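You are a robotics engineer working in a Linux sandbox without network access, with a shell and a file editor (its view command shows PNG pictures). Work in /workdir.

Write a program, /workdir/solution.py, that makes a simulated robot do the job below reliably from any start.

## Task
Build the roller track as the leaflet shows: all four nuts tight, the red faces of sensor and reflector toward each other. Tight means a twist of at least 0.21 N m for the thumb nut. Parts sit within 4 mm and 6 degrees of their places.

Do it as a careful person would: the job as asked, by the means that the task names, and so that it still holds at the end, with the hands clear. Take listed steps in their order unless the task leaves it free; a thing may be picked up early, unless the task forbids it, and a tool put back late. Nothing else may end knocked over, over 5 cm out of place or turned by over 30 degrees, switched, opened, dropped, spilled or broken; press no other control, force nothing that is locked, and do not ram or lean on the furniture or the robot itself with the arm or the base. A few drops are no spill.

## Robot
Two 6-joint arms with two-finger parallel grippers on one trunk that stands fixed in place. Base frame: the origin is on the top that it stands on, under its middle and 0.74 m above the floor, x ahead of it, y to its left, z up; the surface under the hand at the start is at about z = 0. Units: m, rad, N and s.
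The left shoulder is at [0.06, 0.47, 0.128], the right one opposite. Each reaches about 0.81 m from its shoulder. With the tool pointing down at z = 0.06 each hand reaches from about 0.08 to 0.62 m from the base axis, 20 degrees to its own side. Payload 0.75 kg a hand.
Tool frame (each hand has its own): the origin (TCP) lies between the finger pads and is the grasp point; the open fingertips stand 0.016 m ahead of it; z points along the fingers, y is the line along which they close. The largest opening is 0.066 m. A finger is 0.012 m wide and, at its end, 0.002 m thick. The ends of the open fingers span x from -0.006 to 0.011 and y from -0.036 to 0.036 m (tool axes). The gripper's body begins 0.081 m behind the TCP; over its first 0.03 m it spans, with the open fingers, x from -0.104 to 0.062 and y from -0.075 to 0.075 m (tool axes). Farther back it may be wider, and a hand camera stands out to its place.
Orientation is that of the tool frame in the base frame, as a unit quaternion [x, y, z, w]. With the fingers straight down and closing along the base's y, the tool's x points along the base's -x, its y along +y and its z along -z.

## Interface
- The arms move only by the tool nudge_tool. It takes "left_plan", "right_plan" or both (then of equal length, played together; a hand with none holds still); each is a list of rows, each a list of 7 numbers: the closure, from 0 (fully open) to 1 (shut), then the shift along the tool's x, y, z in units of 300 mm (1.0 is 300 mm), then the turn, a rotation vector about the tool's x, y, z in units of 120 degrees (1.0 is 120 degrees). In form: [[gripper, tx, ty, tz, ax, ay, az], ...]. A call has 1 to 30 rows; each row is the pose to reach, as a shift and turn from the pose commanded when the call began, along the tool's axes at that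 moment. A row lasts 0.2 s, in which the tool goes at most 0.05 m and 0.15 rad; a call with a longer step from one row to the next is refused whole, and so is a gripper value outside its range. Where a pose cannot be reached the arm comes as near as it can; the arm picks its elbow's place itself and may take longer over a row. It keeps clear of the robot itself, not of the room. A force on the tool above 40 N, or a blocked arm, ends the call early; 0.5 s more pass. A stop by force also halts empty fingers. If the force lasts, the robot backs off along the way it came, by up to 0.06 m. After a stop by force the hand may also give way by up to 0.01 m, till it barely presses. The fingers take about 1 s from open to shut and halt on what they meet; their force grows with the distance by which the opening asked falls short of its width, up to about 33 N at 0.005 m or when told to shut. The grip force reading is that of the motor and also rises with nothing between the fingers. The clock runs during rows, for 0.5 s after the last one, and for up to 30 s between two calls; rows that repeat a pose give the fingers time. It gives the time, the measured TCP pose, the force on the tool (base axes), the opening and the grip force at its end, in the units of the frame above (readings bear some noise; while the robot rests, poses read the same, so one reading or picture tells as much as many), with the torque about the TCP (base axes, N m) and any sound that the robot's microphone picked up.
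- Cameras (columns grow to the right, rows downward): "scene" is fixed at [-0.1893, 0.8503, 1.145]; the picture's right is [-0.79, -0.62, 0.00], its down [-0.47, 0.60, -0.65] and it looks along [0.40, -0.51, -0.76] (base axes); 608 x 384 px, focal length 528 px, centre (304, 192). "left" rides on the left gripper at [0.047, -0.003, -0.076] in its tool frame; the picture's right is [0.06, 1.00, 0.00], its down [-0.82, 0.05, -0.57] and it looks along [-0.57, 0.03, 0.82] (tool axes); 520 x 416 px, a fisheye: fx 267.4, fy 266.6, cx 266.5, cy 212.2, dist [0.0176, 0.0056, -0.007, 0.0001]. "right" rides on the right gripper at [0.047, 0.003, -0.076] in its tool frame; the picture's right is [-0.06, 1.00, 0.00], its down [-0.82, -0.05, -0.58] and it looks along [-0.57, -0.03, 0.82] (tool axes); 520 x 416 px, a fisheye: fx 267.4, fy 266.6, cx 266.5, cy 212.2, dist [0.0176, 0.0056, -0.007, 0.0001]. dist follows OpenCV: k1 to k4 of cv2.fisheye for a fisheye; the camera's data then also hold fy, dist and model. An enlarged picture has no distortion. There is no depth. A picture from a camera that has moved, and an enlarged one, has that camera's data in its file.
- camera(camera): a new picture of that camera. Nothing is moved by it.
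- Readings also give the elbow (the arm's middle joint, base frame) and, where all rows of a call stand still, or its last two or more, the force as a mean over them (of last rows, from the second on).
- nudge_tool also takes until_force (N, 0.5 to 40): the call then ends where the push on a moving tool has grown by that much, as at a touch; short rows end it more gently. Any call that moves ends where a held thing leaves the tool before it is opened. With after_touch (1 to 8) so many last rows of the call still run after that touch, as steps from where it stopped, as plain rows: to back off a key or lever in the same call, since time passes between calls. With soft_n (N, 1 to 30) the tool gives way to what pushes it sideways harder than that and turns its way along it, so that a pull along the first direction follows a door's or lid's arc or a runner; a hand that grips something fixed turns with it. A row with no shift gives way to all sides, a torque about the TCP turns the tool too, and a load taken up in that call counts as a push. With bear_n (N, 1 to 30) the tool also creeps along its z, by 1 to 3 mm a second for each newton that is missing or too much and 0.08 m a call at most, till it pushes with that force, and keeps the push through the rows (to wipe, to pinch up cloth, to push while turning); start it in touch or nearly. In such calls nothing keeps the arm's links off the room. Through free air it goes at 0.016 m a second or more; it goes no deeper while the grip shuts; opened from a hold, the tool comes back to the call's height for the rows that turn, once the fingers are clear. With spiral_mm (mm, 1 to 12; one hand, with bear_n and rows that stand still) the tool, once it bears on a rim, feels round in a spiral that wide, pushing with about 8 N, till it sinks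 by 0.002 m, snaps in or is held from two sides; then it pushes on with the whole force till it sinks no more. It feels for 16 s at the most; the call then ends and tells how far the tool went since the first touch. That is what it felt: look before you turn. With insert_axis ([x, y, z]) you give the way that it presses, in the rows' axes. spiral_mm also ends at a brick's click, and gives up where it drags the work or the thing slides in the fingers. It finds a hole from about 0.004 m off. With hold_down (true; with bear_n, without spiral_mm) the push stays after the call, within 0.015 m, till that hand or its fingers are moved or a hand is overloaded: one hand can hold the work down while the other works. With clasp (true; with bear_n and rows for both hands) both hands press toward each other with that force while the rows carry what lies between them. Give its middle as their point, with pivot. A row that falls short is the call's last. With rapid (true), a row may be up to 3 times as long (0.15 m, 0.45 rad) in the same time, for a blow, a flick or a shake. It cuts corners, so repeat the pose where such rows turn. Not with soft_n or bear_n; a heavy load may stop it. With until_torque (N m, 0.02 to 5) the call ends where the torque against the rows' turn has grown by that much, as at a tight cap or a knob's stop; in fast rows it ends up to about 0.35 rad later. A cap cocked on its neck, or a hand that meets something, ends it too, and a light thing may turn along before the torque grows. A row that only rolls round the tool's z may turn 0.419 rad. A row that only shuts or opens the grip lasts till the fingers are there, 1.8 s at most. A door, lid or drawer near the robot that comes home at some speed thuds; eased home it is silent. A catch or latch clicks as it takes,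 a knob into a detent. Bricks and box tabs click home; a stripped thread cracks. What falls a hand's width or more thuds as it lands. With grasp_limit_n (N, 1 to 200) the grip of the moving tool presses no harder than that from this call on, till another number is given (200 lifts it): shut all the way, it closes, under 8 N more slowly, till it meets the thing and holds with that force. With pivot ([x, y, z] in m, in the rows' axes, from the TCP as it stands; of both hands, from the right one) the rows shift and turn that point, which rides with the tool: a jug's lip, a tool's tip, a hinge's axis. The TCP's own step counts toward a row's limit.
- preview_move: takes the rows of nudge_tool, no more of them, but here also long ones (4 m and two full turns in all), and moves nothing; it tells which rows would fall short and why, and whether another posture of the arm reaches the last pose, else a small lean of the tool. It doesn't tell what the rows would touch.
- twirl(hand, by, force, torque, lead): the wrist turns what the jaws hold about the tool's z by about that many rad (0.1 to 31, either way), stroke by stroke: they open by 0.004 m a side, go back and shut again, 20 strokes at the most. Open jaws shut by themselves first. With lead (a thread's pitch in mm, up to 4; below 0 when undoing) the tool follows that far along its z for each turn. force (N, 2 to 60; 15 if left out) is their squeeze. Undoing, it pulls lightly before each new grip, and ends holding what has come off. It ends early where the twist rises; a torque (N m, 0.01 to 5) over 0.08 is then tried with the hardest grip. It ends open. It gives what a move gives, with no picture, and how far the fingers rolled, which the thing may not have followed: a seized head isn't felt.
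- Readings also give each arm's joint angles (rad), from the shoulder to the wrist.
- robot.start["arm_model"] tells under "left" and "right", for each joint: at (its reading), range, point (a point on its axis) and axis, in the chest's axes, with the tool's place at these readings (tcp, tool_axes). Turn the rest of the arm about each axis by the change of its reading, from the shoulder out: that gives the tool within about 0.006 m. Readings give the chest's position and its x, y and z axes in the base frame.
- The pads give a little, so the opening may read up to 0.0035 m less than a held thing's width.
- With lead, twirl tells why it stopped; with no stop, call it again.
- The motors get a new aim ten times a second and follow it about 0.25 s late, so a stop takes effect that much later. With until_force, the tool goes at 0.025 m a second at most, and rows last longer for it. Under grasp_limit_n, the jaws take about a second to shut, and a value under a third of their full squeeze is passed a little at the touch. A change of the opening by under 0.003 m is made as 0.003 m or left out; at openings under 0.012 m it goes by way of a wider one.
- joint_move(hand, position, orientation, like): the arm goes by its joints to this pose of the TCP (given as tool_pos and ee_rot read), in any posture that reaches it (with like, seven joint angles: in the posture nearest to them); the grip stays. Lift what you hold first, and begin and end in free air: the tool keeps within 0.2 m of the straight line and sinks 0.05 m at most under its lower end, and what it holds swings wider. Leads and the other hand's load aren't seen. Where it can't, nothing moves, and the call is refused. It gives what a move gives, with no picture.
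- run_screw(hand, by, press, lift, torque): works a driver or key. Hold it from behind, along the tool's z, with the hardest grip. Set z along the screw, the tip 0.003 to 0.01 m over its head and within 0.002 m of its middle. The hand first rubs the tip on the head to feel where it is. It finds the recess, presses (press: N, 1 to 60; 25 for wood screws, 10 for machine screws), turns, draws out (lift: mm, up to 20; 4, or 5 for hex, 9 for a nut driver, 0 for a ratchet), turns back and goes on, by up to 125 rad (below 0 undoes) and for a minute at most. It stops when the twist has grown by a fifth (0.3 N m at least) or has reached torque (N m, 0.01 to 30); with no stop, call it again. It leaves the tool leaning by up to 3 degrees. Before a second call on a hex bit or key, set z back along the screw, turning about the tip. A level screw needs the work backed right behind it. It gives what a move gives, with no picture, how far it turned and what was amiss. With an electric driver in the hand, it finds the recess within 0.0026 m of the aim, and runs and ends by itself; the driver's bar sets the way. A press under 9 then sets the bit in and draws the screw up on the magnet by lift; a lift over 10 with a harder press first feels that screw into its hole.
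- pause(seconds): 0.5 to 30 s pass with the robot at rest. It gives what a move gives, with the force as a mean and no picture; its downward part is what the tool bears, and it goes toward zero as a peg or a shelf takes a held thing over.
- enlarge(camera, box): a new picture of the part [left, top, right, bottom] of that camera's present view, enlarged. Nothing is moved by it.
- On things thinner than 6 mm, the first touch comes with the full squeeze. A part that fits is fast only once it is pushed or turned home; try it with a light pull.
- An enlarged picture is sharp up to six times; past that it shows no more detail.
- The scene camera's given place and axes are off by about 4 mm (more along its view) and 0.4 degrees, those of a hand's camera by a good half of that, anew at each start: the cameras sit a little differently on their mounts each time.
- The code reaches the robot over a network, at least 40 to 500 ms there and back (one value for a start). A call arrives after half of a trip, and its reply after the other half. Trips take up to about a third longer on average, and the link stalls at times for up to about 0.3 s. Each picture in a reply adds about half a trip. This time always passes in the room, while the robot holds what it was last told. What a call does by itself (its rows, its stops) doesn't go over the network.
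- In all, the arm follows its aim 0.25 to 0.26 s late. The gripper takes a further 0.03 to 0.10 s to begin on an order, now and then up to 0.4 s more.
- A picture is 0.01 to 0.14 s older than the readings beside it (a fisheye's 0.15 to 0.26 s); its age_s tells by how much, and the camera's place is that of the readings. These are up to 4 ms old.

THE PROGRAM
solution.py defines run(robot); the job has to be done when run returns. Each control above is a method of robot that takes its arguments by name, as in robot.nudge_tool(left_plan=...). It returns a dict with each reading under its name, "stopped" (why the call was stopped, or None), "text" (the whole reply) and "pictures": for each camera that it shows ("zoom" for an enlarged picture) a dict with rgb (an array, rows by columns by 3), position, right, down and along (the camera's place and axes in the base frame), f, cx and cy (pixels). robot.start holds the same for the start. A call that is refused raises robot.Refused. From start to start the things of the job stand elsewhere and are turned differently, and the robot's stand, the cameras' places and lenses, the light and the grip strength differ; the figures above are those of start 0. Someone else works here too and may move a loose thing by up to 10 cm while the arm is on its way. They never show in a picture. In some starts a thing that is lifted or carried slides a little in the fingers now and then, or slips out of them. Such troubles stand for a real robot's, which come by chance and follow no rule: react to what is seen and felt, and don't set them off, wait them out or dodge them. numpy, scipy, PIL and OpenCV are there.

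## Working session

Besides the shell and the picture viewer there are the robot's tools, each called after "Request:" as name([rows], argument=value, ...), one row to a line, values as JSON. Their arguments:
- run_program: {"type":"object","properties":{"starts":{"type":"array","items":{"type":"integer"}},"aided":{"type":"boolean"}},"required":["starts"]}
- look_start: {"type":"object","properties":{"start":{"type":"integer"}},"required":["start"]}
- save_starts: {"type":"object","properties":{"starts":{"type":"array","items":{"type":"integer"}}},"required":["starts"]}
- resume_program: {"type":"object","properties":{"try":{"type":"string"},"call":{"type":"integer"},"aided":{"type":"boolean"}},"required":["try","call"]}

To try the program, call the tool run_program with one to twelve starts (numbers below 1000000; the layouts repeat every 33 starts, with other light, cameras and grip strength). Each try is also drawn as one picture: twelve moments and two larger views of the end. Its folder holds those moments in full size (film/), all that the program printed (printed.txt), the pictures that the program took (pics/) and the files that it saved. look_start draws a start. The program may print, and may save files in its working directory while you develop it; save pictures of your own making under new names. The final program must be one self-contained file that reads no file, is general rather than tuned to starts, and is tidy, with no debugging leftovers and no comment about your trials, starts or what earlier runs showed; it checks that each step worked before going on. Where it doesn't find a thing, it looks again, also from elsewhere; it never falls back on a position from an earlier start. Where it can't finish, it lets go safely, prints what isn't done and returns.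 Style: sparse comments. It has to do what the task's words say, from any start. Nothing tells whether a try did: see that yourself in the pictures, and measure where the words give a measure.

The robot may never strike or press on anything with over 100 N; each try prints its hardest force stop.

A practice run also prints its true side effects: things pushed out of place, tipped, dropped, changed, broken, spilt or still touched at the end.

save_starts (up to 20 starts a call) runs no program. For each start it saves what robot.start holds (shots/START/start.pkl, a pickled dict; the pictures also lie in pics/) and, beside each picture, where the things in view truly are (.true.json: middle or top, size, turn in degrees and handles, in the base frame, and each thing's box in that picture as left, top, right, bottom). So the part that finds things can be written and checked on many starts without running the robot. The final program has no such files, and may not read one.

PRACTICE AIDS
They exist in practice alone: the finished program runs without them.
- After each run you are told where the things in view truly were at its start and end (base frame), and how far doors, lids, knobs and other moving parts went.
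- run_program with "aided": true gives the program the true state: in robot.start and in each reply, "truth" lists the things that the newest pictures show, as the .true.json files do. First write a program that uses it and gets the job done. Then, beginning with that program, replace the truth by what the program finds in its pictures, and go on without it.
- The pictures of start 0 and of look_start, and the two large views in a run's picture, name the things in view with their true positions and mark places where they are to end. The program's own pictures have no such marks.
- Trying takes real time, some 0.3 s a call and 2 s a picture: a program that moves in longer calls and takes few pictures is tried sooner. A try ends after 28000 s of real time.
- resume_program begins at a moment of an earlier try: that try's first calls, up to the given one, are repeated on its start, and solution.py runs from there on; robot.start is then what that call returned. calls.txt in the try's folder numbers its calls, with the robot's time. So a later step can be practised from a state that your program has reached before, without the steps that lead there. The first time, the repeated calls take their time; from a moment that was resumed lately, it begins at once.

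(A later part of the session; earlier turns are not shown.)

```bash
cd /workdir && sed -n 1,380p src/g_job.py
```

```text
# ------------------------------------------------------------------ the job

# How far below the mouth of its seat a part is checked on its way down, and the offsets (mm) with which it is tried.
LEVELS = {"rail": (0.007, 0.018, 0.04, 0.08), "strip": (0.007, 0.017, 0.08), "roller": (0.007, 0.017, 0.08),
          "brake roller": (0.007, 0.017, 0.08), "nut": (0.005,), "end stop": (0.007, 0.08), "sensor": (0.007, 0.08),
          "reflector": (0.007, 0.08)}
OFFSETS = ((0, 0), (0, 0), (0, 0), (1.2, 0), (-1.2, 0), (0, 0), (2.4, 0), (-2.4, 0),
           (0, 1.1), (0, -1.1), (1.2, 0), (-1.2, 0), (3.6, 0), (-3.6, 0), (2.4, 0), (-2.4, 0))
TIGHT, SNUG = 0.36, 0.16
STRIP_GRIPS = 0.0171, 0.0152  # the opening on an upright and on a toppled strip


class Lost(Failed):
    """A part is not where it was taken to be."""

    def __init__(self, part, why="is not where it should be"):
        super().__init__("the %s %s" % (part.kind, why))
        self.part = part


def note(*words):
    pass


class Job:
    def __init__(self, robot):
        self.robot = robot
        self.arms = [Arm(robot, "left"), Arm(robot, "right")]
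        self.calibration = Calibration(self.arms)
        self.seats = seats()
        self.cell = self.taken = self.current = self.lost = None
        self.ghosts = []
        self.rng = np.random.default_rng(0)

    # ---- moving and looking

    def other(self, arm):
        return self.arms[arm is self.arms[0]]

    def space(self, arm, without=None):
        return Space(self.cell, arm, self.other(arm), arm.held[0] if arm.held else without)

    def move(self, arm, path, opening=None, **options):
        stopped = arm.follow(path, opening, **options)
        if stopped:
            raise Failed("the %s arm was stopped: %s" % (arm.name, stopped))
        miss = log6(inv(forward(arm.side, path[-1])) @ forward(arm.side, arm.q))
        if options.get("free", True) and (norm(miss[:3]) > 0.02 or norm(miss[3:]) > 0.12):
            raise Failed("the %s arm fell short" % arm.name)

    def travel(self, arm, T, opening=None):
        """Goes to T through free air."""
        goal = arm.solve(T)
        load = apply(inv(arm.held[1]), arm.held[0].points) if arm.held else None
        route = None if goal is None else self.space(arm).route(arm.q, goal, max(arm.opening, opening or 0), load)
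        if route is None:
            raise Failed("there is no free way for the %s arm" % arm.name)
        path = [q for a, b in zip([arm.q] + route, route) for q in arm.sweep(a, b)]
        self.move(arm, path, opening, rest=2)

    def park(self, arm, y=0.45, inward=0.0):
        T = hover(0.3, y * arm.side, 0.26, -inward * arm.side)
        if norm(arm.tool[:3, 3] - T[:3, 3]) > 0.03:
            self.travel(arm, T)

    def withdraw(self, arm):
        """Lifts the hand with its load straight up, as far as it is among things."""
        points = apply(inv(arm.held[1]), arm.held[0].points) if arm.held else TIP[None]
        inward = unit((shoulder(arm.side) - arm.tool[:3, 3]) * [1, 1, 0])
        for _ in range(8):
            goals = [pose(0.02 * UP + pull * inward) @ arm.tool for pull in (0, 0.008, 0.02, -0.015)]
            goals = [T for T in goals if arm.solve(T) is not None]
            if apply(arm.tool, points)[:, 2].min() > CRUISE - 0.01 or not goals:
                break
            arm.follow(arm.line(goals[0], 0.01), free=not arm.held)

    def nearest(self, point):
        return min(self.arms, key=lambda arm: norm(shoulder(arm.side) - point))

    def look(self, arm):
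        return View(arm, self.robot.camera(camera=arm.name)["pictures"][arm.name])

    def look_from(self, arm, poses):
        """A view from the first of the poses that the arm can get to, or None."""
        space = self.space(arm)
        for T in poses:
            q = arm.solve(T, 0.03)
            if q is not None and space.clearance(q, MAX_OPENING) > 0.015 and space.route(arm.q, q, MAX_OPENING):
                self.travel(arm, T, MAX_OPENING)
                return self.look(arm)
        return None

    def scan(self, points, count, earlier=()):
        """Up to count new views, each from where it shows most of the points that are not well seen yet."""
        boxes = self.cell.leaflet_boxes() + [box for part in self.cell.parts if part.fitted for box in part.boxes()]
        views, last = [], None
        for _ in range(count):
            need = np.ones(len(points))
            for view in [*earlier, *views]:
                need *= 1 - 0.8 * showing(view, view.tool, points, boxes)
            options = []
            for point, arm in itertools.product(self.rng.choice(points, 120, p=need / need.sum()), self.arms):
                heading = np.arctan2(*(point - shoulder(arm.side))[1::-1])
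                turn, tilt, distance = self.rng.uniform((-1.8, -0.25, 0.2), (1.8, 0.6, 0.36))
                T = hover(*point, heading + turn, tilt) @ pose(-CAMERA - distance * np.array([-0.15, 0, 1]))
                if T[2, 3] > 0.13 and arm.solve(T, 0.03) is not None:
                    options.append((need @ showing(arm.open_view, T, points, boxes) * (1.4 if arm is last else 1), arm, T))
            options.sort(key=lambda option: -option[0])
            for arm in dict.fromkeys(arm for _, arm, _ in options):
                self.park(self.other(arm))
                view = self.look_from(arm, [T for _, other, T in options if other is arm][:40])
                if view:
                    views, last = views + [view], arm
                    break
        return views

    # ---- getting to know the cell

    def find_plate(self):
        views = [View(arm, self.robot.start["pictures"][arm.name]) for arm in self.arms]
        for x, y in ((0.31, 0.14), (0.3, 0.25), (0.25, 0.15)):
            for arm in self.arms:
                self.move(arm, arm.sweep(arm.q, arm.solve(hover(x, y * arm.side, 0.27))), MAX_OPENING, rest=2)
                arm.open_view = self.look(arm)
                views.append(arm.open_view)
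                arm.bench = bench_colour([view.rgb for view in views if view.arm is arm])
            for view in views[:-5:-1]:
                self.calibration.add(view)
            if self.calibration.records:
                return views
        raise Failed("the base plate was not found")

    def calibrate(self, arm):
        """Views of the plate from many postures."""
        views, s = [], arm.side
        for dx, dy, z, yaw, tilt in ((-0.03, 0.1, 0.2, -90, 8), (0.015, 0.1, 0.14, -130, 0), (-0.07, 0.06, 0.14, -45, 0),
                                     (-0.05, 0.05, 0.15, 30, 0), (-0.12, 0.1, 0.2, 0, -10), (-0.02, 0.08, 0.17, -20, 20)):
            x, y = self.calibration.x[:2]
            view = self.look_from(arm, [hover(x + dx, y - 0.03 + s * (dy + extra), z, np.radians(yaw) * s, np.radians(tilt))
                                        for extra in np.arange(0, 0.4, 0.02)])
            if view:
                self.calibration.add(view)
                views.append(view)
        return views

    def overview(self, arm):
        """Views of the arm's half of the bench."""
        x, y = self.calibration.x[:2]
        views = []
        shifts = [d for e in np.arange(0, 0.4, 0.02) for d in ((0, e), (e, 0), (-e, 0))]
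        for dx, dy, z, tilt in ((-0.17, 0.17, 0.27, 0), (0, 0.2, 0.27, 0), (0.11, 0.22, 0.31, 10),
                                (0.14, 0.42, 0.3, 8), (0, 0.42, 0.28, 0), (-0.14, 0.42, 0.28, 0)):
            poses = [hover(max(x + dx, 0.17) + ex, y + arm.side * (dy + ey), z, 0, np.radians(tilt)) for ex, ey in shifts]
            views.append(self.look_from(arm, poses))
        self.park(arm)
        return [view for view in views if view]

    def survey(self):
        views = self.find_plate()
        self.cell = Cell(self.calibration.plate)
        self.cell.leaflet = shift(self.cell.plate[0, 3] + 0.11, self.cell.plate[1, 3] - 0.05)
        self.park(self.arms[1])
        for arm in self.arms:
            views += self.calibrate(arm) + self.overview(arm)
        for view in views:
            view.update()
        self.cell = Cell(self.calibration.plate)
        self.cell.find_furniture(views)
        self.locate(views)
        if any(map(self.cell.missing, COUNTS)):
            self.locate(views + self.scan(self.ground(), 8, views))
        self.cell.find_clutter()

    def begin(self):
        """Surveys the cell, and once more from the start if that is interrupted."""
        try:
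            self.survey()
        except Failed:
            self.finish()
            self.survey()

    def ground(self):
        """Points all over the bench where a loose part may lie."""
        return self.cell.grid.at(0.02)[::9, ::9][self.cell.open_ground()[::9, ::9] > 0.5]

    def candidates(self, kind, views, toppled, raised, suspect=None):
        found = [part for lie in (lies(kind) if toppled else [0]) for part in self.cell.detect(kind, lie, views, raised, suspect)]
        note("  candidates", kind, "raised" * raised, *["%d:%.2f(%.3f,%.3f,%.3f)" % (p.lie, p.belief, *p.middle) for p in sorted(found, key=lambda p: -p.belief)[:5]])
        return distinct(found, self.cell.parts, DOUBTFUL)

    def locate(self, views, again=False, raised=False):
        """Adds the missing parts that the views show, the clearest first. Doubtful ones, and all that are found again, get a close look."""
        cell, waiting = self.cell, []
        for kind in filter(cell.missing, COUNTS):
            for part in self.candidates(kind, views, again, raised)[:cell.missing(kind) + 2]:
                if part.belief > CERTAIN and cell.missing(kind) and not again:
                    self.accept(part, views, again)
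                else:
                    waiting.append(part)
        for part in sorted(waiting, key=lambda part: -part.belief):
            if cell.missing(part.kind) and not any(part.overlaps(other) for other in cell.parts + self.ghosts):
                close = self.scan(apply(part.T, part.points), 2) if again or part.belief < SURE else []
                seen = self.candidates(part.kind, close, again, raised, part) if close else [part]
                if seen and seen[0].belief > LIKELY:
                    self.accept(seen[0], views + close, again)
                else:
                    self.ghosts.append(part)

    def accept(self, part, views, again):
        part.faced, part.refound = part.faced or face(part, views, self.cell.boxes(), 0.15 if part.lie else 0.5), again
        self.cell.parts.append(part)
        note("found", part.kind, part.lie, np.round(part.middle, 3), round(part.belief, 2), np.round(part.T[2, :2], 2))

    def search(self, kind, place=None):
        """Looks for a missing part: first round the place where it was, then on the track, then all over the bench."""
        views, ground, self.ghosts = [], self.ground(), []
        track = self.cell.grid.at(0.09)[::7, ::7][self.cell.footprint(self.cell.track(), 0.02)[::7, ::7]]
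        near = [] if place is None else [(ground[norm((ground - place)[:, :2]) < radius], 2) for radius in (0.13, 0.22)]
        for points, count in near + [(track, 3), (ground, 7), (ground, 7)]:
            if self.cell.missing(kind) and len(points):
                views += self.scan(points, count, views)
                self.locate(views, True, points is track)
        if self.cell.missing(kind):  # it may have been taken for something else
            self.cell.parts = [part for part in self.cell.parts if part.tried or part.belief > CERTAIN]
            self.locate(views, True)

    # ---- taking and setting down

    def fit(self, part, views, prior):
        """The best fit near the part's pose. A nut looks much the same a little turned, and a rail one slot further on."""
        steps = {"nut": [rot_z(a * PI / 12) for a in (-1, 1, 2)], "rail": [shift(SLOTS[1]), shift(SLOTS[3])]}.get(part.kind, [])
        fits = [Fit(views, part.edges, T, prior + wobble(views[-1], T), (9, 6, 4, 2.5), self.cell.boxes(part))
                for T in [part.T] + [part.T @ step for step in steps]]
        return max(fits, key=lambda fit: fit.merit - 150 * norm((fit.T - part.T)[:3, 3]))

    def refine(self, part, views, distance):
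        """Updates the pose of a part at rest from views. False if the last one doesn't show it there."""
        def quality(fit):
            return max(part.evidence(fit), fit.score) * min(fit.support / 8, 1)
        fit = self.fit(part, views[-1:], resting(part, distance, min(0.15, distance / part.high[0]), 0.0015))
        note("refine", part.kind, fit.seen, round(fit.score, 2), round(part.evidence(fit), 2), np.round(log6(inv(part.T) @ fit.T) * 1e3, 1))
        if quality(fit) < 0.45:
            wide = resting(part, 0.008, min(0.3, 0.008 / part.high[0]))
            prior, boxes = wide + wobble(views[-1], part.T), self.cell.boxes(part)
            moved = max((Fit(views[-1:], part.edges, part.T, prior, (9, 6, 4, 2.5), boxes, part.T @ exp6(step))
                         for step in self.rng.multivariate_normal(np.zeros(6), wide, 24)), key=lambda fit: fit.merit)
            note("  wide", moved.seen, round(quality(moved), 2), np.round(log6(inv(part.T) @ moved.T) * 1e3, 1))
            if quality(moved) > max(quality(fit) + 0.2, 0.5):
                fit = moved
        if moved_along(part, fit, views[-1], self.cell.boxes(part)):
            note("  moved along")
            return False
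        if quality(fit) < 0.28:  # close by, the hand's shadow may leave little to see
            return quality(fit) > 0.28 - 0.13 * (distance < 0.002) - 0.1 * part.refound
        part.T = fit.T
        if len(views) > 1:
            part.T = self.fit(part, views, resting(part, 0.003, 0.02)).T
            note("  joint", np.round(log6(inv(fit.T) @ part.T) * 1e3, 1), round(part.T[2, 3] * 1e3, 1))
        return True

    def read_face(self, part):
        """Looks at a part from the side to tell which way it faces."""
        arm = self.nearest(part.middle)
        self.park(self.other(arm))
        for distance, sides in ((0.07, (-1, 1)), (0.1, (1, -1)), (0.13, (-1, 1))):
            poses = [planar(*part.T[:2, 3], 0, yaw_of(part.T) + side * PI / 2 + turn) @ hover(-distance - part.lie * 0.02, 0, z, 0, tilt)
                     for tilt in (0, 0.3, 0.6) for turn in (0, 0.6, -0.6) for side in sides for z in (0.13 - 0.03 * (part.lie > 0), 0.17)]
            view = self.look_from(arm, poses)
            if view and self.refine(part, [view], 0.003) and face(part, [view], self.cell.boxes(part)):
                return True
        return False

    def way_to(self, arm, part, grip):
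        way = reach(self.space(arm, part), part, part.T, grip, leans=LEANS + (0.35, -0.35) * part.round)
        if way is None:
            raise Failed("the %s can't be gripped as planned" % part.kind)
        return way

    def take(self, move):
        arm, part, grip = move.arm, move.part, move.grip
        self.current = move
        part.tried.append((arm, grip))
        self.park(self.other(arm))
        # A long part is first seen from over its near end, which fixes both its place and its height.
        back = unit(move.take.top[:3, 0] * [1, 1, 0]) * max(0, grip.load[:, 0].max() - 0.06)
        poses = [pose(k * (back + 0.3 * norm(back) * UP)) @ move.take.top for k in (1, 0.7, 0.4) if norm(back) > 0]
        views = [self.look_from(arm, poses)]
        if views[0] is None:
            self.travel(arm, move.take.top, MAX_OPENING)
            views = [self.look(arm)]
        if not self.refine(part, views, 0.003):
            raise Lost(part)
        way = self.way_to(arm, part, grip)
        if norm((way.top - arm.tool)[:3, 3]) > 0.01:
            self.travel(arm, way.top)
        self.move(arm, arm.line(shift(z=way.rise) @ way.T), way.opening + 0.012, rest=2)
        if not self.refine(part, (views if part.size[0] > 0.15 else []) + [self.look(arm)], 0.0015):
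            raise Lost(part)
        way = move.take = self.way_to(arm, part, grip)
        self.move(arm, arm.line(shift(z=way.rise - 0.004) @ way.T), way.opening, rest=2)
        self.move(arm, arm.line(way.T, 0.015), rest=2)
        error = log6(inv(way.T) @ arm.tool)
        arm.grip(0.0)
        note("grip", np.round(error * 1e3, 1), np.round(log6(inv(way.T) @ arm.tool) * 1e3, 1), arm.opening)
        if not grip.holds(arm.opening):
            self.let_go(arm, way)
            raise Lost(part)
        if part.kind == "strip" and abs(arm.opening - STRIP_GRIPS[1 - part.lie]) < 0.0005:
            self.let_go(arm, way)
            self.cell.parts[self.cell.parts.index(part)] = Part(part.kind, part.T, 1 - part.lie)
            raise Failed("the strip lies on another side than it seemed")
        self.taken, move.origin = grip.T @ exp6(error * [1, 0, 1, 0, 1, 0]), part.T
        arm.held = part, self.taken
        self.move(arm, arm.line(shift(z=way.rise) @ way.T, 0.02))
        self.move(arm, arm.line(way.top), rest=2)
        self.in_hand(arm)

    def let_go(self, arm, way):
        arm.release(way.opening)
        self.move(arm, arm.line(shift(z=way.rise) @ arm.tool, 0.02), free=False)
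        self.move(arm, arm.line(way.top), MAX_OPENING, rest=2)

    def in_hand(self, arm):
        """Measures how the part lies in the fingers."""
        if not self.current.grip.holds(arm.opening):
            raise Failed("the %s has slipped" % arm.held[0].kind)
        (part, held), view = arm.held, self.look(arm)
        fit, slid = in_fingers(part, self.taken, view, held)
        note("in hand", part.kind, fit.seen, round(fit.score, 2), "SLID" * slid, np.round(log6(self.taken @ inv(view.tool) @ fit.T) * 1e3, 1))
        if fit.score > 0.3:
            arm.held = part, inv(fit.T) @ view.tool
            self.taken = arm.held[1] if slid else self.taken
        part.T = view.tool @ inv(arm.held[1])
        return view

    def carry(self, move, way):
        """Brings the part over a place."""
        arm = move.arm
        T = way.top @ inv(move.grip.T) @ arm.held[1]
        self.travel(arm, T if arm.solve(T, 0.02) is not None and move.seat else way.top)

    def put_down(self, move, T, way):
        """Sets the held part on the bench at T."""
        arm, part = move.arm, move.part
        self.carry(move, way)
        for z in (0.012, -0.0015):
            self.in_hand(arm)
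            goal = shift(z=z) @ way.T @ inv(move.grip.T) @ arm.held[1]
            q = arm.solve(goal)
            if q is None or self.space(arm).clearance(q, arm.opening) < -0.003:
                goal = shift(z=z + T[2, 3] - apply(way.T @ inv(arm.held[1]), part.points)[:, 2].min()) @ way.T
            self.move(arm, arm.line(goal, 0.03 if z > 0 else 0.006), free=z > 0, rest=2)
        part.T = self.cell.lay(part, arm.tool @ inv(arm.held[1]))
        if part.round:
            arm.grip(move.grip.width + 0.003, rows=10)
        self.let_go(arm, way)

    # ---- fitting

    def check_grip(self, move):
        if norm(log6(inv(move.grip.T) @ move.arm.held[1])[3:]) > 0.45:
            raise Failed("the %s has turned in the fingers" % move.part.kind)

    def sight(self, move):
        """Measures the held part and the plate in one view. Gives the pose that the part is to get, in that view's terms."""
        view, plate = self.in_hand(move.arm), self.cell.plate
        fit = Fit([view], plate_edges, plate, wobble(view, plate, 0.001, 0.003), (5, 3, 2), self.cell.boxes())
        note("  plate", fit.seen, round(fit.score, 2), np.round(((fit.T @ inv(plate) @ move.T)[:3, 3] - move.T[:3, 3]) * 1e3, 1))
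        return fit.T @ inv(plate) @ move.T if fit.support > 20 and fit.score > 0.5 else move.T

    def enter(self, move, offset, drifts, feel):
        """Lowers the held part from above its seat, level by level. False if it hangs; where it landed then goes into drifts."""
        arm, part = move.arm, move.part
        depth = move.seat.mouth - move.T[2, 3]
        ends = np.outer([1, -1], [0.9 * part.high[0], 0, 0])
        studs = part.kind in ("rail", "strip")
        jammed = arm.follow(arm.line(shift(z=depth + 0.02) @ move.T @ arm.held[1]), free=False, rest=2)
        goal = self.sight(move)

        def target(z):
```

```bash
cd /workdir && sed -n 380,720p src/g_job.py; cat src/h_main.py
```

```text
        def target(z):
            return shift(z=z) @ goal @ offset @ arm.held[1], inv(arm.held[1])[:3, 3], max(0.03, part.high[0])
        if jammed and not (studs and self.work_in(move, goal, depth - 0.007)):
            raise Failed("the %s has jammed" % part.kind)
        self.check_grip(move)
        if not jammed and arm.approach(*target(depth + 0.003)):
            return False
        note("  above", np.round(apply(inv(shift(z=depth) @ goal) @ arm.tool @ inv(arm.held[1]), ends) - ends, 4).ravel() * 1e3)
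        for level in LEVELS[part.kind]:
            z = max(depth - level, -0.001)
            for push in range(3):
                if arm.creep(*target(z)):
                    return False
                goal = self.sight(move)
                lowest, height = np.sort(apply(inv(goal) @ part.T, ends)[:, 2])
                note("  level", level, np.round(apply(inv(shift(z=z) @ goal) @ part.T, ends) - ends, 4).ravel() * 1e3, arm.force)
                drift = log6(inv(goal @ offset) @ part.T) * [1, 1, 0, 0, 0, 1]
                if part.kind == "nut" and self.catch_thread(arm, shift(z=NUT_RUN) @ goal):
                    return True
                if part.kind != "nut" and height < max(z, 0) + (0.0035 if z > 0 else 0.002 * (push + 1)):
                    break
                hangs = part.kind == "nut" or height > depth - 0.0025
                if hangs or push == 2 or height > z + 0.008:
                    if studs and lowest < depth - 0.006 and self.work_in(move, goal, z):
                        break
                    drifts += [drift] * int(hangs)
                    return hangs and feel and self.feel_in(move)
        return True

    def work_in(self, move, goal, z):
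        """A long part that has caught on its studs may jam if it is lifted. It is pressed on to z and urged toward their middle."""
        arm, part = move.arm, move.part
        holes, last = np.outer([1, -1], [0.125, 0, 0]), 1.0
        for _ in range(13):
            errors = apply(inv(shift(z=z) @ goal) @ part.T, holes) - holes
            caught = errors[errors[:, 2].argmax()]
            note("  worked", np.round(errors * 1e3, 1).ravel(), arm.force)
            if caught[2] < 0.0035 or np.abs(errors[:, :2]).max() > 0.005:
                break
            if caught[2] < last - 0.0015:
                last, urge, grip = caught[2], np.zeros(3), arm.held[1]
            elif norm(urge) < 0.0022:
                urge -= 0.0009 * unit(caught * [0.5, 1, 0])
            else:  # the end doesn't slide under load, so it is eased first
                urge, grip = 0.0005 * unit(urge), arm.held[1]
                eased = goal @ pose(urge) @ exp6(log6(inv(goal) @ part.T) * [0, 0, 1, 0, 1, 0])
                self.move(arm, arm.line(shift(z=0.003) @ eased @ grip, 0.004), free=False, rest=2)
                note("  plate: eased")
            self.move(arm, arm.line(shift(z=z) @ goal @ pose(urge) @ grip, 0.004), free=False, rest=2)
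            goal = self.sight(move)
        arm.aim = arm.q
        return caught[2] < 0.0035

    def feel_in(self, move):
        """Lets a part that stands on the tips of its pins find them. True if it has then sunk home."""
        move.arm.feel_down()
        goal = self.sight(move)
        note("  felt", np.round(log6(inv(goal) @ move.part.T) * 1e3, 1), move.arm.force)
        return (inv(goal) @ move.part.T)[2, 3] < 0.005

    def insert(self, move):
        arm, seat = move.arm, move.seat
        self.check_grip(move)
        self.carry(move, move.put)
        drifts = [np.zeros(6)]
        for i, (x, y) in enumerate(OFFSETS):
            if self.enter(move, shift(x / 1000, y / 1000) @ exp6(-np.mean(drifts, axis=0)), drifts, seat.mouth == PIN_TOP and i % 3 > 0):
                break
        else:
            raise Failed("the %s doesn't go into its place" % seat.name)
        if seat.kind == "strip":
            self.settle(move)
        self.occupy(move)
        self.let_go(arm, move.put)
        self.confirm(arm, seat)

    def settle(self, move):
        """Presses a strip home. If it hangs on the end of a roller, it is lifted and brought down along the studs' inner sides."""
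        arm, part = move.arm, move.part
        outward = unit((move.T - self.cell.plate)[:3, 3] * [1, 1, 0])
        goal = self.sight(move)
        for way in (0.001, 0.003, 0.005, 0.007):
            for z in (0.009, -0.0015) if way > 0.001 else (-0.0015,):
                self.move(arm, arm.line(pose(way * outward + z * UP) @ goal @ arm.held[1], 0.004), free=False, rest=2)
            goal = self.sight(move)
            ends = apply(inv(goal) @ part.T, np.outer([1, -1], [0.1, 0, 0]))
            note("  settle", np.round(ends * 1e3, 1).ravel(), arm.force)
            if ends[:, 2].max() < 0.002:
                break

    def occupy(self, move):
        part, seat = move.part, move.seat
        part.T = self.cell.plate @ min(seat.poses(), key=lambda T: norm(log6(inv(self.cell.plate @ T) @ move.T)))
        part.T = shift(z=NUT_RUN * (part.kind == "nut")) @ part.T
        part.fitted, seat.part, seat.turned, seat.snug = True, part, 0.0, False

    def catch_thread(self, arm, T):
        """Gives the nut on the stud's tip a first turn. True if it then stands a light pull."""
        grip = arm.held[1]
        self.move(arm, arm.arc(shift(z=-0.001) @ T, grip, 0, max(min(self.space(arm).stroke(T, grip), 2.0), 0.4)), free=False)
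        before = arm.tool
        self.move(arm, arm.line(shift(z=0.009) @ before, 0.004), free=False)
        note("  pull up", np.round((arm.tool - before)[:3, 3] * 1e3, 1), arm.force)
        return arm.force[2] < (-10.5 if arm.tool[2, 3] - before[2, 3] < 0.007 else -15)

    def confirm(self, arm, seat, turns=(None, 0.0, 1.2)):
        """Checks that a part sits in its seat, if need be from several sides. If it doesn't, it counts as a loose part again."""
        part, seated, best = seat.part, seat.part.T, None
        for turn in turns:
            if turn is None:
                view = self.look(arm)
            else:
                view = self.look_from(arm, [planar(*seated[:2, 3], 0, a) @ hover(-back, 0, 0.17, 0, tilt) for tilt in (0, 0.3, 0.6)
                                            for back in (0.02, 0.06) for a in turn - arm.side * np.array([0.8, 0.2, 1.4, -0.4])])
            if view:
                near = self.fit(part, [view], resting(part, 0.0015, 0.01 + 0.1 * (part.kind == "nut")))
                far = self.fit(part, [view], spread(*[0.006] * 3, 1e-3, 0.08, 0.08))
                fit = far if far.merit > near.merit + 0.1 * near.seen + 2 else near
                points = np.zeros((1, 3)) if part.kind == "nut" else part.points
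                off = norm(apply(fit.T, points) - apply(seated, points)).max()
                note("confirm", part.kind, near.seen, round(near.score, 2), round(far.score, 2), fit is far, np.round(log6(inv(seated) @ fit.T) * 1e3, 1))
                if fit.score > 0.35 and fit.support > 14 and off < 0.004:
                    break
                best = fit if fit.score > (best.score if best else 0.4) else best
        else:
            part.fitted, seat.part = False, None
            if best is None:
                raise Lost(part)
            part.T = best.T
            raise Failed("the %s doesn't sit right" % seat.name)
        if part.kind in HOUSINGS and self.read_face(part) and part.T[:3, 1] @ seated[:3, 1] < 0:
            part.fitted, seat.part = False, None
            raise Failed("the %s faces the wrong way" % seat.name)
        seat.done = part.kind != "nut"

    def pull(self, arm, T, grip, span):
        """Turns the gripped nut from T in small steps till it is tight or the fingers slip. Gives the twist that was held."""
        angle, twists, start = 0.0, [0.0], arm.tool @ inv(grip)
        while angle < span and min(twists[-2:]) < TIGHT and sum(twist > SNUG for twist in twists) < 20:
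            step = 0.12 if len(twists) > 2 and max(twists[-2:]) < SNUG else 0.04
            before, after = arm.through([T @ rot_z(-a) @ grip for a in (angle, angle + step)])
            angle += step
            stopped = arm.send([arm.command + after - before] * 2)
            twists.append(arm.twist)
            if stopped or norm((arm.tool @ inv(grip) - start)[:2, 3]) > 0.004:
                break
        note("    pull", np.round(np.array(twists) * 100))
        return np.minimum(twists[1:], twists[:-1]).max()

    def stroke(self, arm, T, grip, span, slowly):
        """Turns the gripped nut from T and goes back with open fingers. Gives the angle turned and the twist met."""
        if slowly:
            twist = self.pull(arm, T, grip, span - 0.1)
        else:
            twist = SNUG if arm.follow(arm.arc(T, grip, 0, span), free=False, until_torque=0.25) else arm.twist
        angle = wrap(yaw_of(T) - yaw_of(arm.tool @ inv(grip)) - 1) + 1
        note("  stroke", round(angle, 2), round(twist, 2), arm.opening, arm.force, np.round(((arm.tool @ inv(grip))[:3, 3] - T[:3, 3]) * 1e3, 1))
        arm.grip(NUT_OPENING)
        self.move(arm, arm.arc(T, grip, angle, 0))
        return angle, twist

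    def screw(self, seat):
        """Runs a nut down its stud and pulls it tight."""
        part, home = seat.part, self.cell.plate @ seat.T
        plans = [(Space(self.cell, arm, without=part).strokes(shift(z=NUT_RUN) @ home), arm) for arm in self.arms]
        plans = [(plan, arm) for plan, arm in plans if plan]
        if not plans:
            raise Failed("there is no room to turn " + seat.name)
        (_, T, grip, span, way), arm = max(plans, key=lambda option: option[0][0])
        note("  screw", arm.name, "tilt", round(np.degrees(np.arccos(-grip[2, 2]))), "span", span)
        self.park(self.other(arm))
        self.travel(arm, way.top, MAX_OPENING)
        if self.refine(part, [self.look(arm)], 0.0015):
            T = shift(*part.T[:2, 3] - T[:2, 3]) @ T
        self.move(arm, arm.line(shift(z=0.02) @ T @ grip), NUT_OPENING, rest=2)
        self.move(arm, arm.line(T @ grip, 0.01), rest=2)
        pulls = 0
        for _ in range(int(130 / span)):
            arm.grip(0.0)
            if abs(arm.opening - NUT_WIDTH) > 0.005:
                self.let_go(arm, way)
                self.confirm(arm, seat)
                raise Failed("the grip on %s missed" % seat.name)
            if seat.turned > 55 and not seat.snug:  # it spins below its thread: lift it to the thread's start
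                seat.turned = 0.0
            down, left = NUT_RUN * min(seat.turned / NUT_TURN, 1), NUT_TURN - seat.turned
            slowly = seat.snug or -10 < left < 0.5
            angle, twist = self.stroke(arm, shift(z=-down) @ T, grip, span if slowly or left < 0 else min(span, left - 0.2), slowly)
            part.T = shift(z=NUT_RUN - down) @ home
            pulls += slowly and twist > 0.8 * TIGHT
            seat.done = slowly and (twist >= TIGHT or pulls >= 3)
            seat.turned, seat.snug = seat.turned + max(angle, 0.1), twist >= SNUG
            if seat.done:
                break
        note("  turned", seat.turned)
        self.let_go(arm, way)
        if not seat.done:
            raise Failed("%s doesn't get tight" % seat.name)

    # ---- the steps

    def carry_out(self, move):
        note("==", move.arm.name, move.part.kind, "->", move.seat.name if move.seat else np.round(move.T[:2, 3], 3), round(move.cost, 1),
             "tilt", round(np.degrees(np.arccos(-move.grip.T[2, 2]))))
        self.take(move)
        if move.seat:
            self.insert(move)
        else:
            self.put_down(move, move.T, move.put)

    def stand_up(self, first, second):
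        """Passes a toppled part from one hand to the other in mid-air; the second hand sets it down upright."""
        giver, taker, lying, part, hold = first.arm, second.arm, first.part, second.part, second.grip
        note("== stand up", giver.name, lying.kind, lying.lie, np.round(first.grip.T[:3, 3], 3), np.round(hold.T[:3, 3], 3), np.round(second.T[:2, 3], 2))
        self.take(first)
        self.travel(giver, first.T @ giver.held[1])
        self.in_hand(giver)
        part.T, opening = lying.T @ lying.upright, hold.width + 0.016
        self.travel(taker, part.T @ hold.T @ shift(z=-0.08), MAX_OPENING)
        for back in (0.045, 0.0):
            fit = Fit([self.look(taker)], part.edges, part.T, spread(*[0.002] * 3, *[0.02] * 3), (12, 7, 4, 2.5),
                      arm_boxes(giver, giver.q, giver.opening))
            note("  offered", fit.seen, round(fit.score, 2), np.round(log6(inv(part.T) @ fit.T) * 1e3, 1))
            part.T = fit.T if fit.score > 0.4 else part.T
            self.move(taker, taker.line(part.T @ hold.T @ shift(z=-back), 0.015), opening if back == 0 else None, rest=2)
        taker.grip(0.0)
        if not hold.holds(taker.opening):
            taker.grip(opening)
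            self.move(taker, taker.line(taker.tool @ shift(z=-0.08)))
            self.park(taker)
            raise Failed("the %s wasn't taken over" % part.kind)
        giver.grip(first.grip.width + 0.012)
        giver.held, taker.held, self.taken, self.current = None, (part, hold.T), hold.T, second
        self.cell.parts[self.cell.parts.index(lying)] = part
        self.move(giver, giver.line(giver.tool @ shift(z=-0.06), 0.015), free=False)
        part.T = taker.tool @ inv(hold.T)
        self.park(giver)
        self.in_hand(taker)
        self.put_down(second, second.T, second.put)

    def step(self, seat):
        """Does the next thing that brings the seat nearer to being done."""
        if seat.part and seat.kind == "nut":
            return self.screw(seat)
        if seat.part:
            arm = self.nearest(seat.part.middle)
            self.park(self.other(arm))
            return self.confirm(arm, seat, (0.0, 1.2, -1.2))
        planner = Planner(self.cell, self.arms, self.seats)
        parts = [part for part in self.cell.parts if part.kind == seat.kind and not part.fitted]
        for part in parts:
            part.faced = part.faced or self.read_face(part)
            if not part.faced:
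                raise Lost(part)
            moves = part.lie and planner.handover(part)
            if moves:
                return self.stand_up(*moves)
        move = planner.clearing() or planner.next_move([part for part in parts if not part.lie], seat)
        if move:
            return self.carry_out(move)
        if self.cell.missing(seat.kind):
            self.search(seat.kind)
            raise Failed("a %s was not in sight" % seat.kind)
        raise Lost(min(parts, key=lambda part: part.belief), "can't be got at")

    def empty_hands(self):
        """Gets the hands empty and clear after a step went wrong."""
        move = self.current
        for arm in self.arms:
            for _ in range(2):
                if arm.held and not move.grip.holds(arm.opening):
                    move.part.T, arm.held = arm.tool @ inv(arm.held[1]), None
                    if move.seat and norm((move.part.T - move.T)[:2, 3]) < 0.02:
                        self.occupy(move)
                    else:
                        self.lost = move.part
                if not arm.held and arm.closure > 0.9:
                    arm.release(max(arm.opening, move.grip.width) + 0.012)
                self.withdraw(arm)
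            if arm.held:
                self.put_down(move, move.origin, move.take)

    def recover(self):
        """Empties the hands and looks for a part that got lost."""
        self.empty_hands()
        if self.lost:
            lost, self.lost = self.lost, None
            self.cell.parts.remove(lost)
            self.search(lost.kind, lost.middle)

    def complete(self, seat):
        """Works at one seat till it is done, recovering from setbacks."""
        problem, setbacks = None, 0
        while not seat.done:
            try:
                checkpoint(self)
                if problem:
                    self.recover()
                problem = None
                self.step(seat)
            except Failed as failure:
                note("FAILED", failure)
                problem, setbacks = failure, setbacks + 1
                self.lost = getattr(failure, "part", self.lost)
                if setbacks > 7:
                    raise

    def retighten(self, nuts):
        """A strip settles under its second nut, so all nuts are pulled again till they are fully down and stay tight."""
        for _ in range(4):
            before = [nut.turned for nut in nuts]
            for nut in nuts:
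                nut.done = False
                self.complete(nut)
            if all(NUT_TURN - 1 < nut.turned < turned + 1.5 for nut, turned in zip(nuts, before)):
                break

    def build(self):
        nuts = [seat for seat in self.seats if seat.kind == "nut"]
        for seat in self.seats:
            self.complete(seat)
            if seat in nuts[-1:]:
                self.retighten(nuts)
        for seat in [seat for seat in self.seats[:-1] if seat.mouth == PIN_TOP]:  # nothing holds these down
            seat.done = False
            self.complete(seat)

    def finish(self):
        """Sets down what is still held and takes both hands clear."""
        self.lost = None
        steps = [self.empty_hands] + [functools.partial(self.park, arm, 0.41, 1.4) for arm in self.arms]
        for step in steps if self.cell else []:
            try:
                step()
            except Failed as failure:
                print("While clearing up:", failure)


def run(robot):
    job = Job(robot)
    try:
        job.begin()
        job.build()
    except Exception as failure:
        print("Stopping:", failure)
    job.finish()
    undone = [seat.name for seat in job.seats if not seat.done]
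    print("Not done: " + ", ".join(undone) if undone else "The roller track is built.")
```

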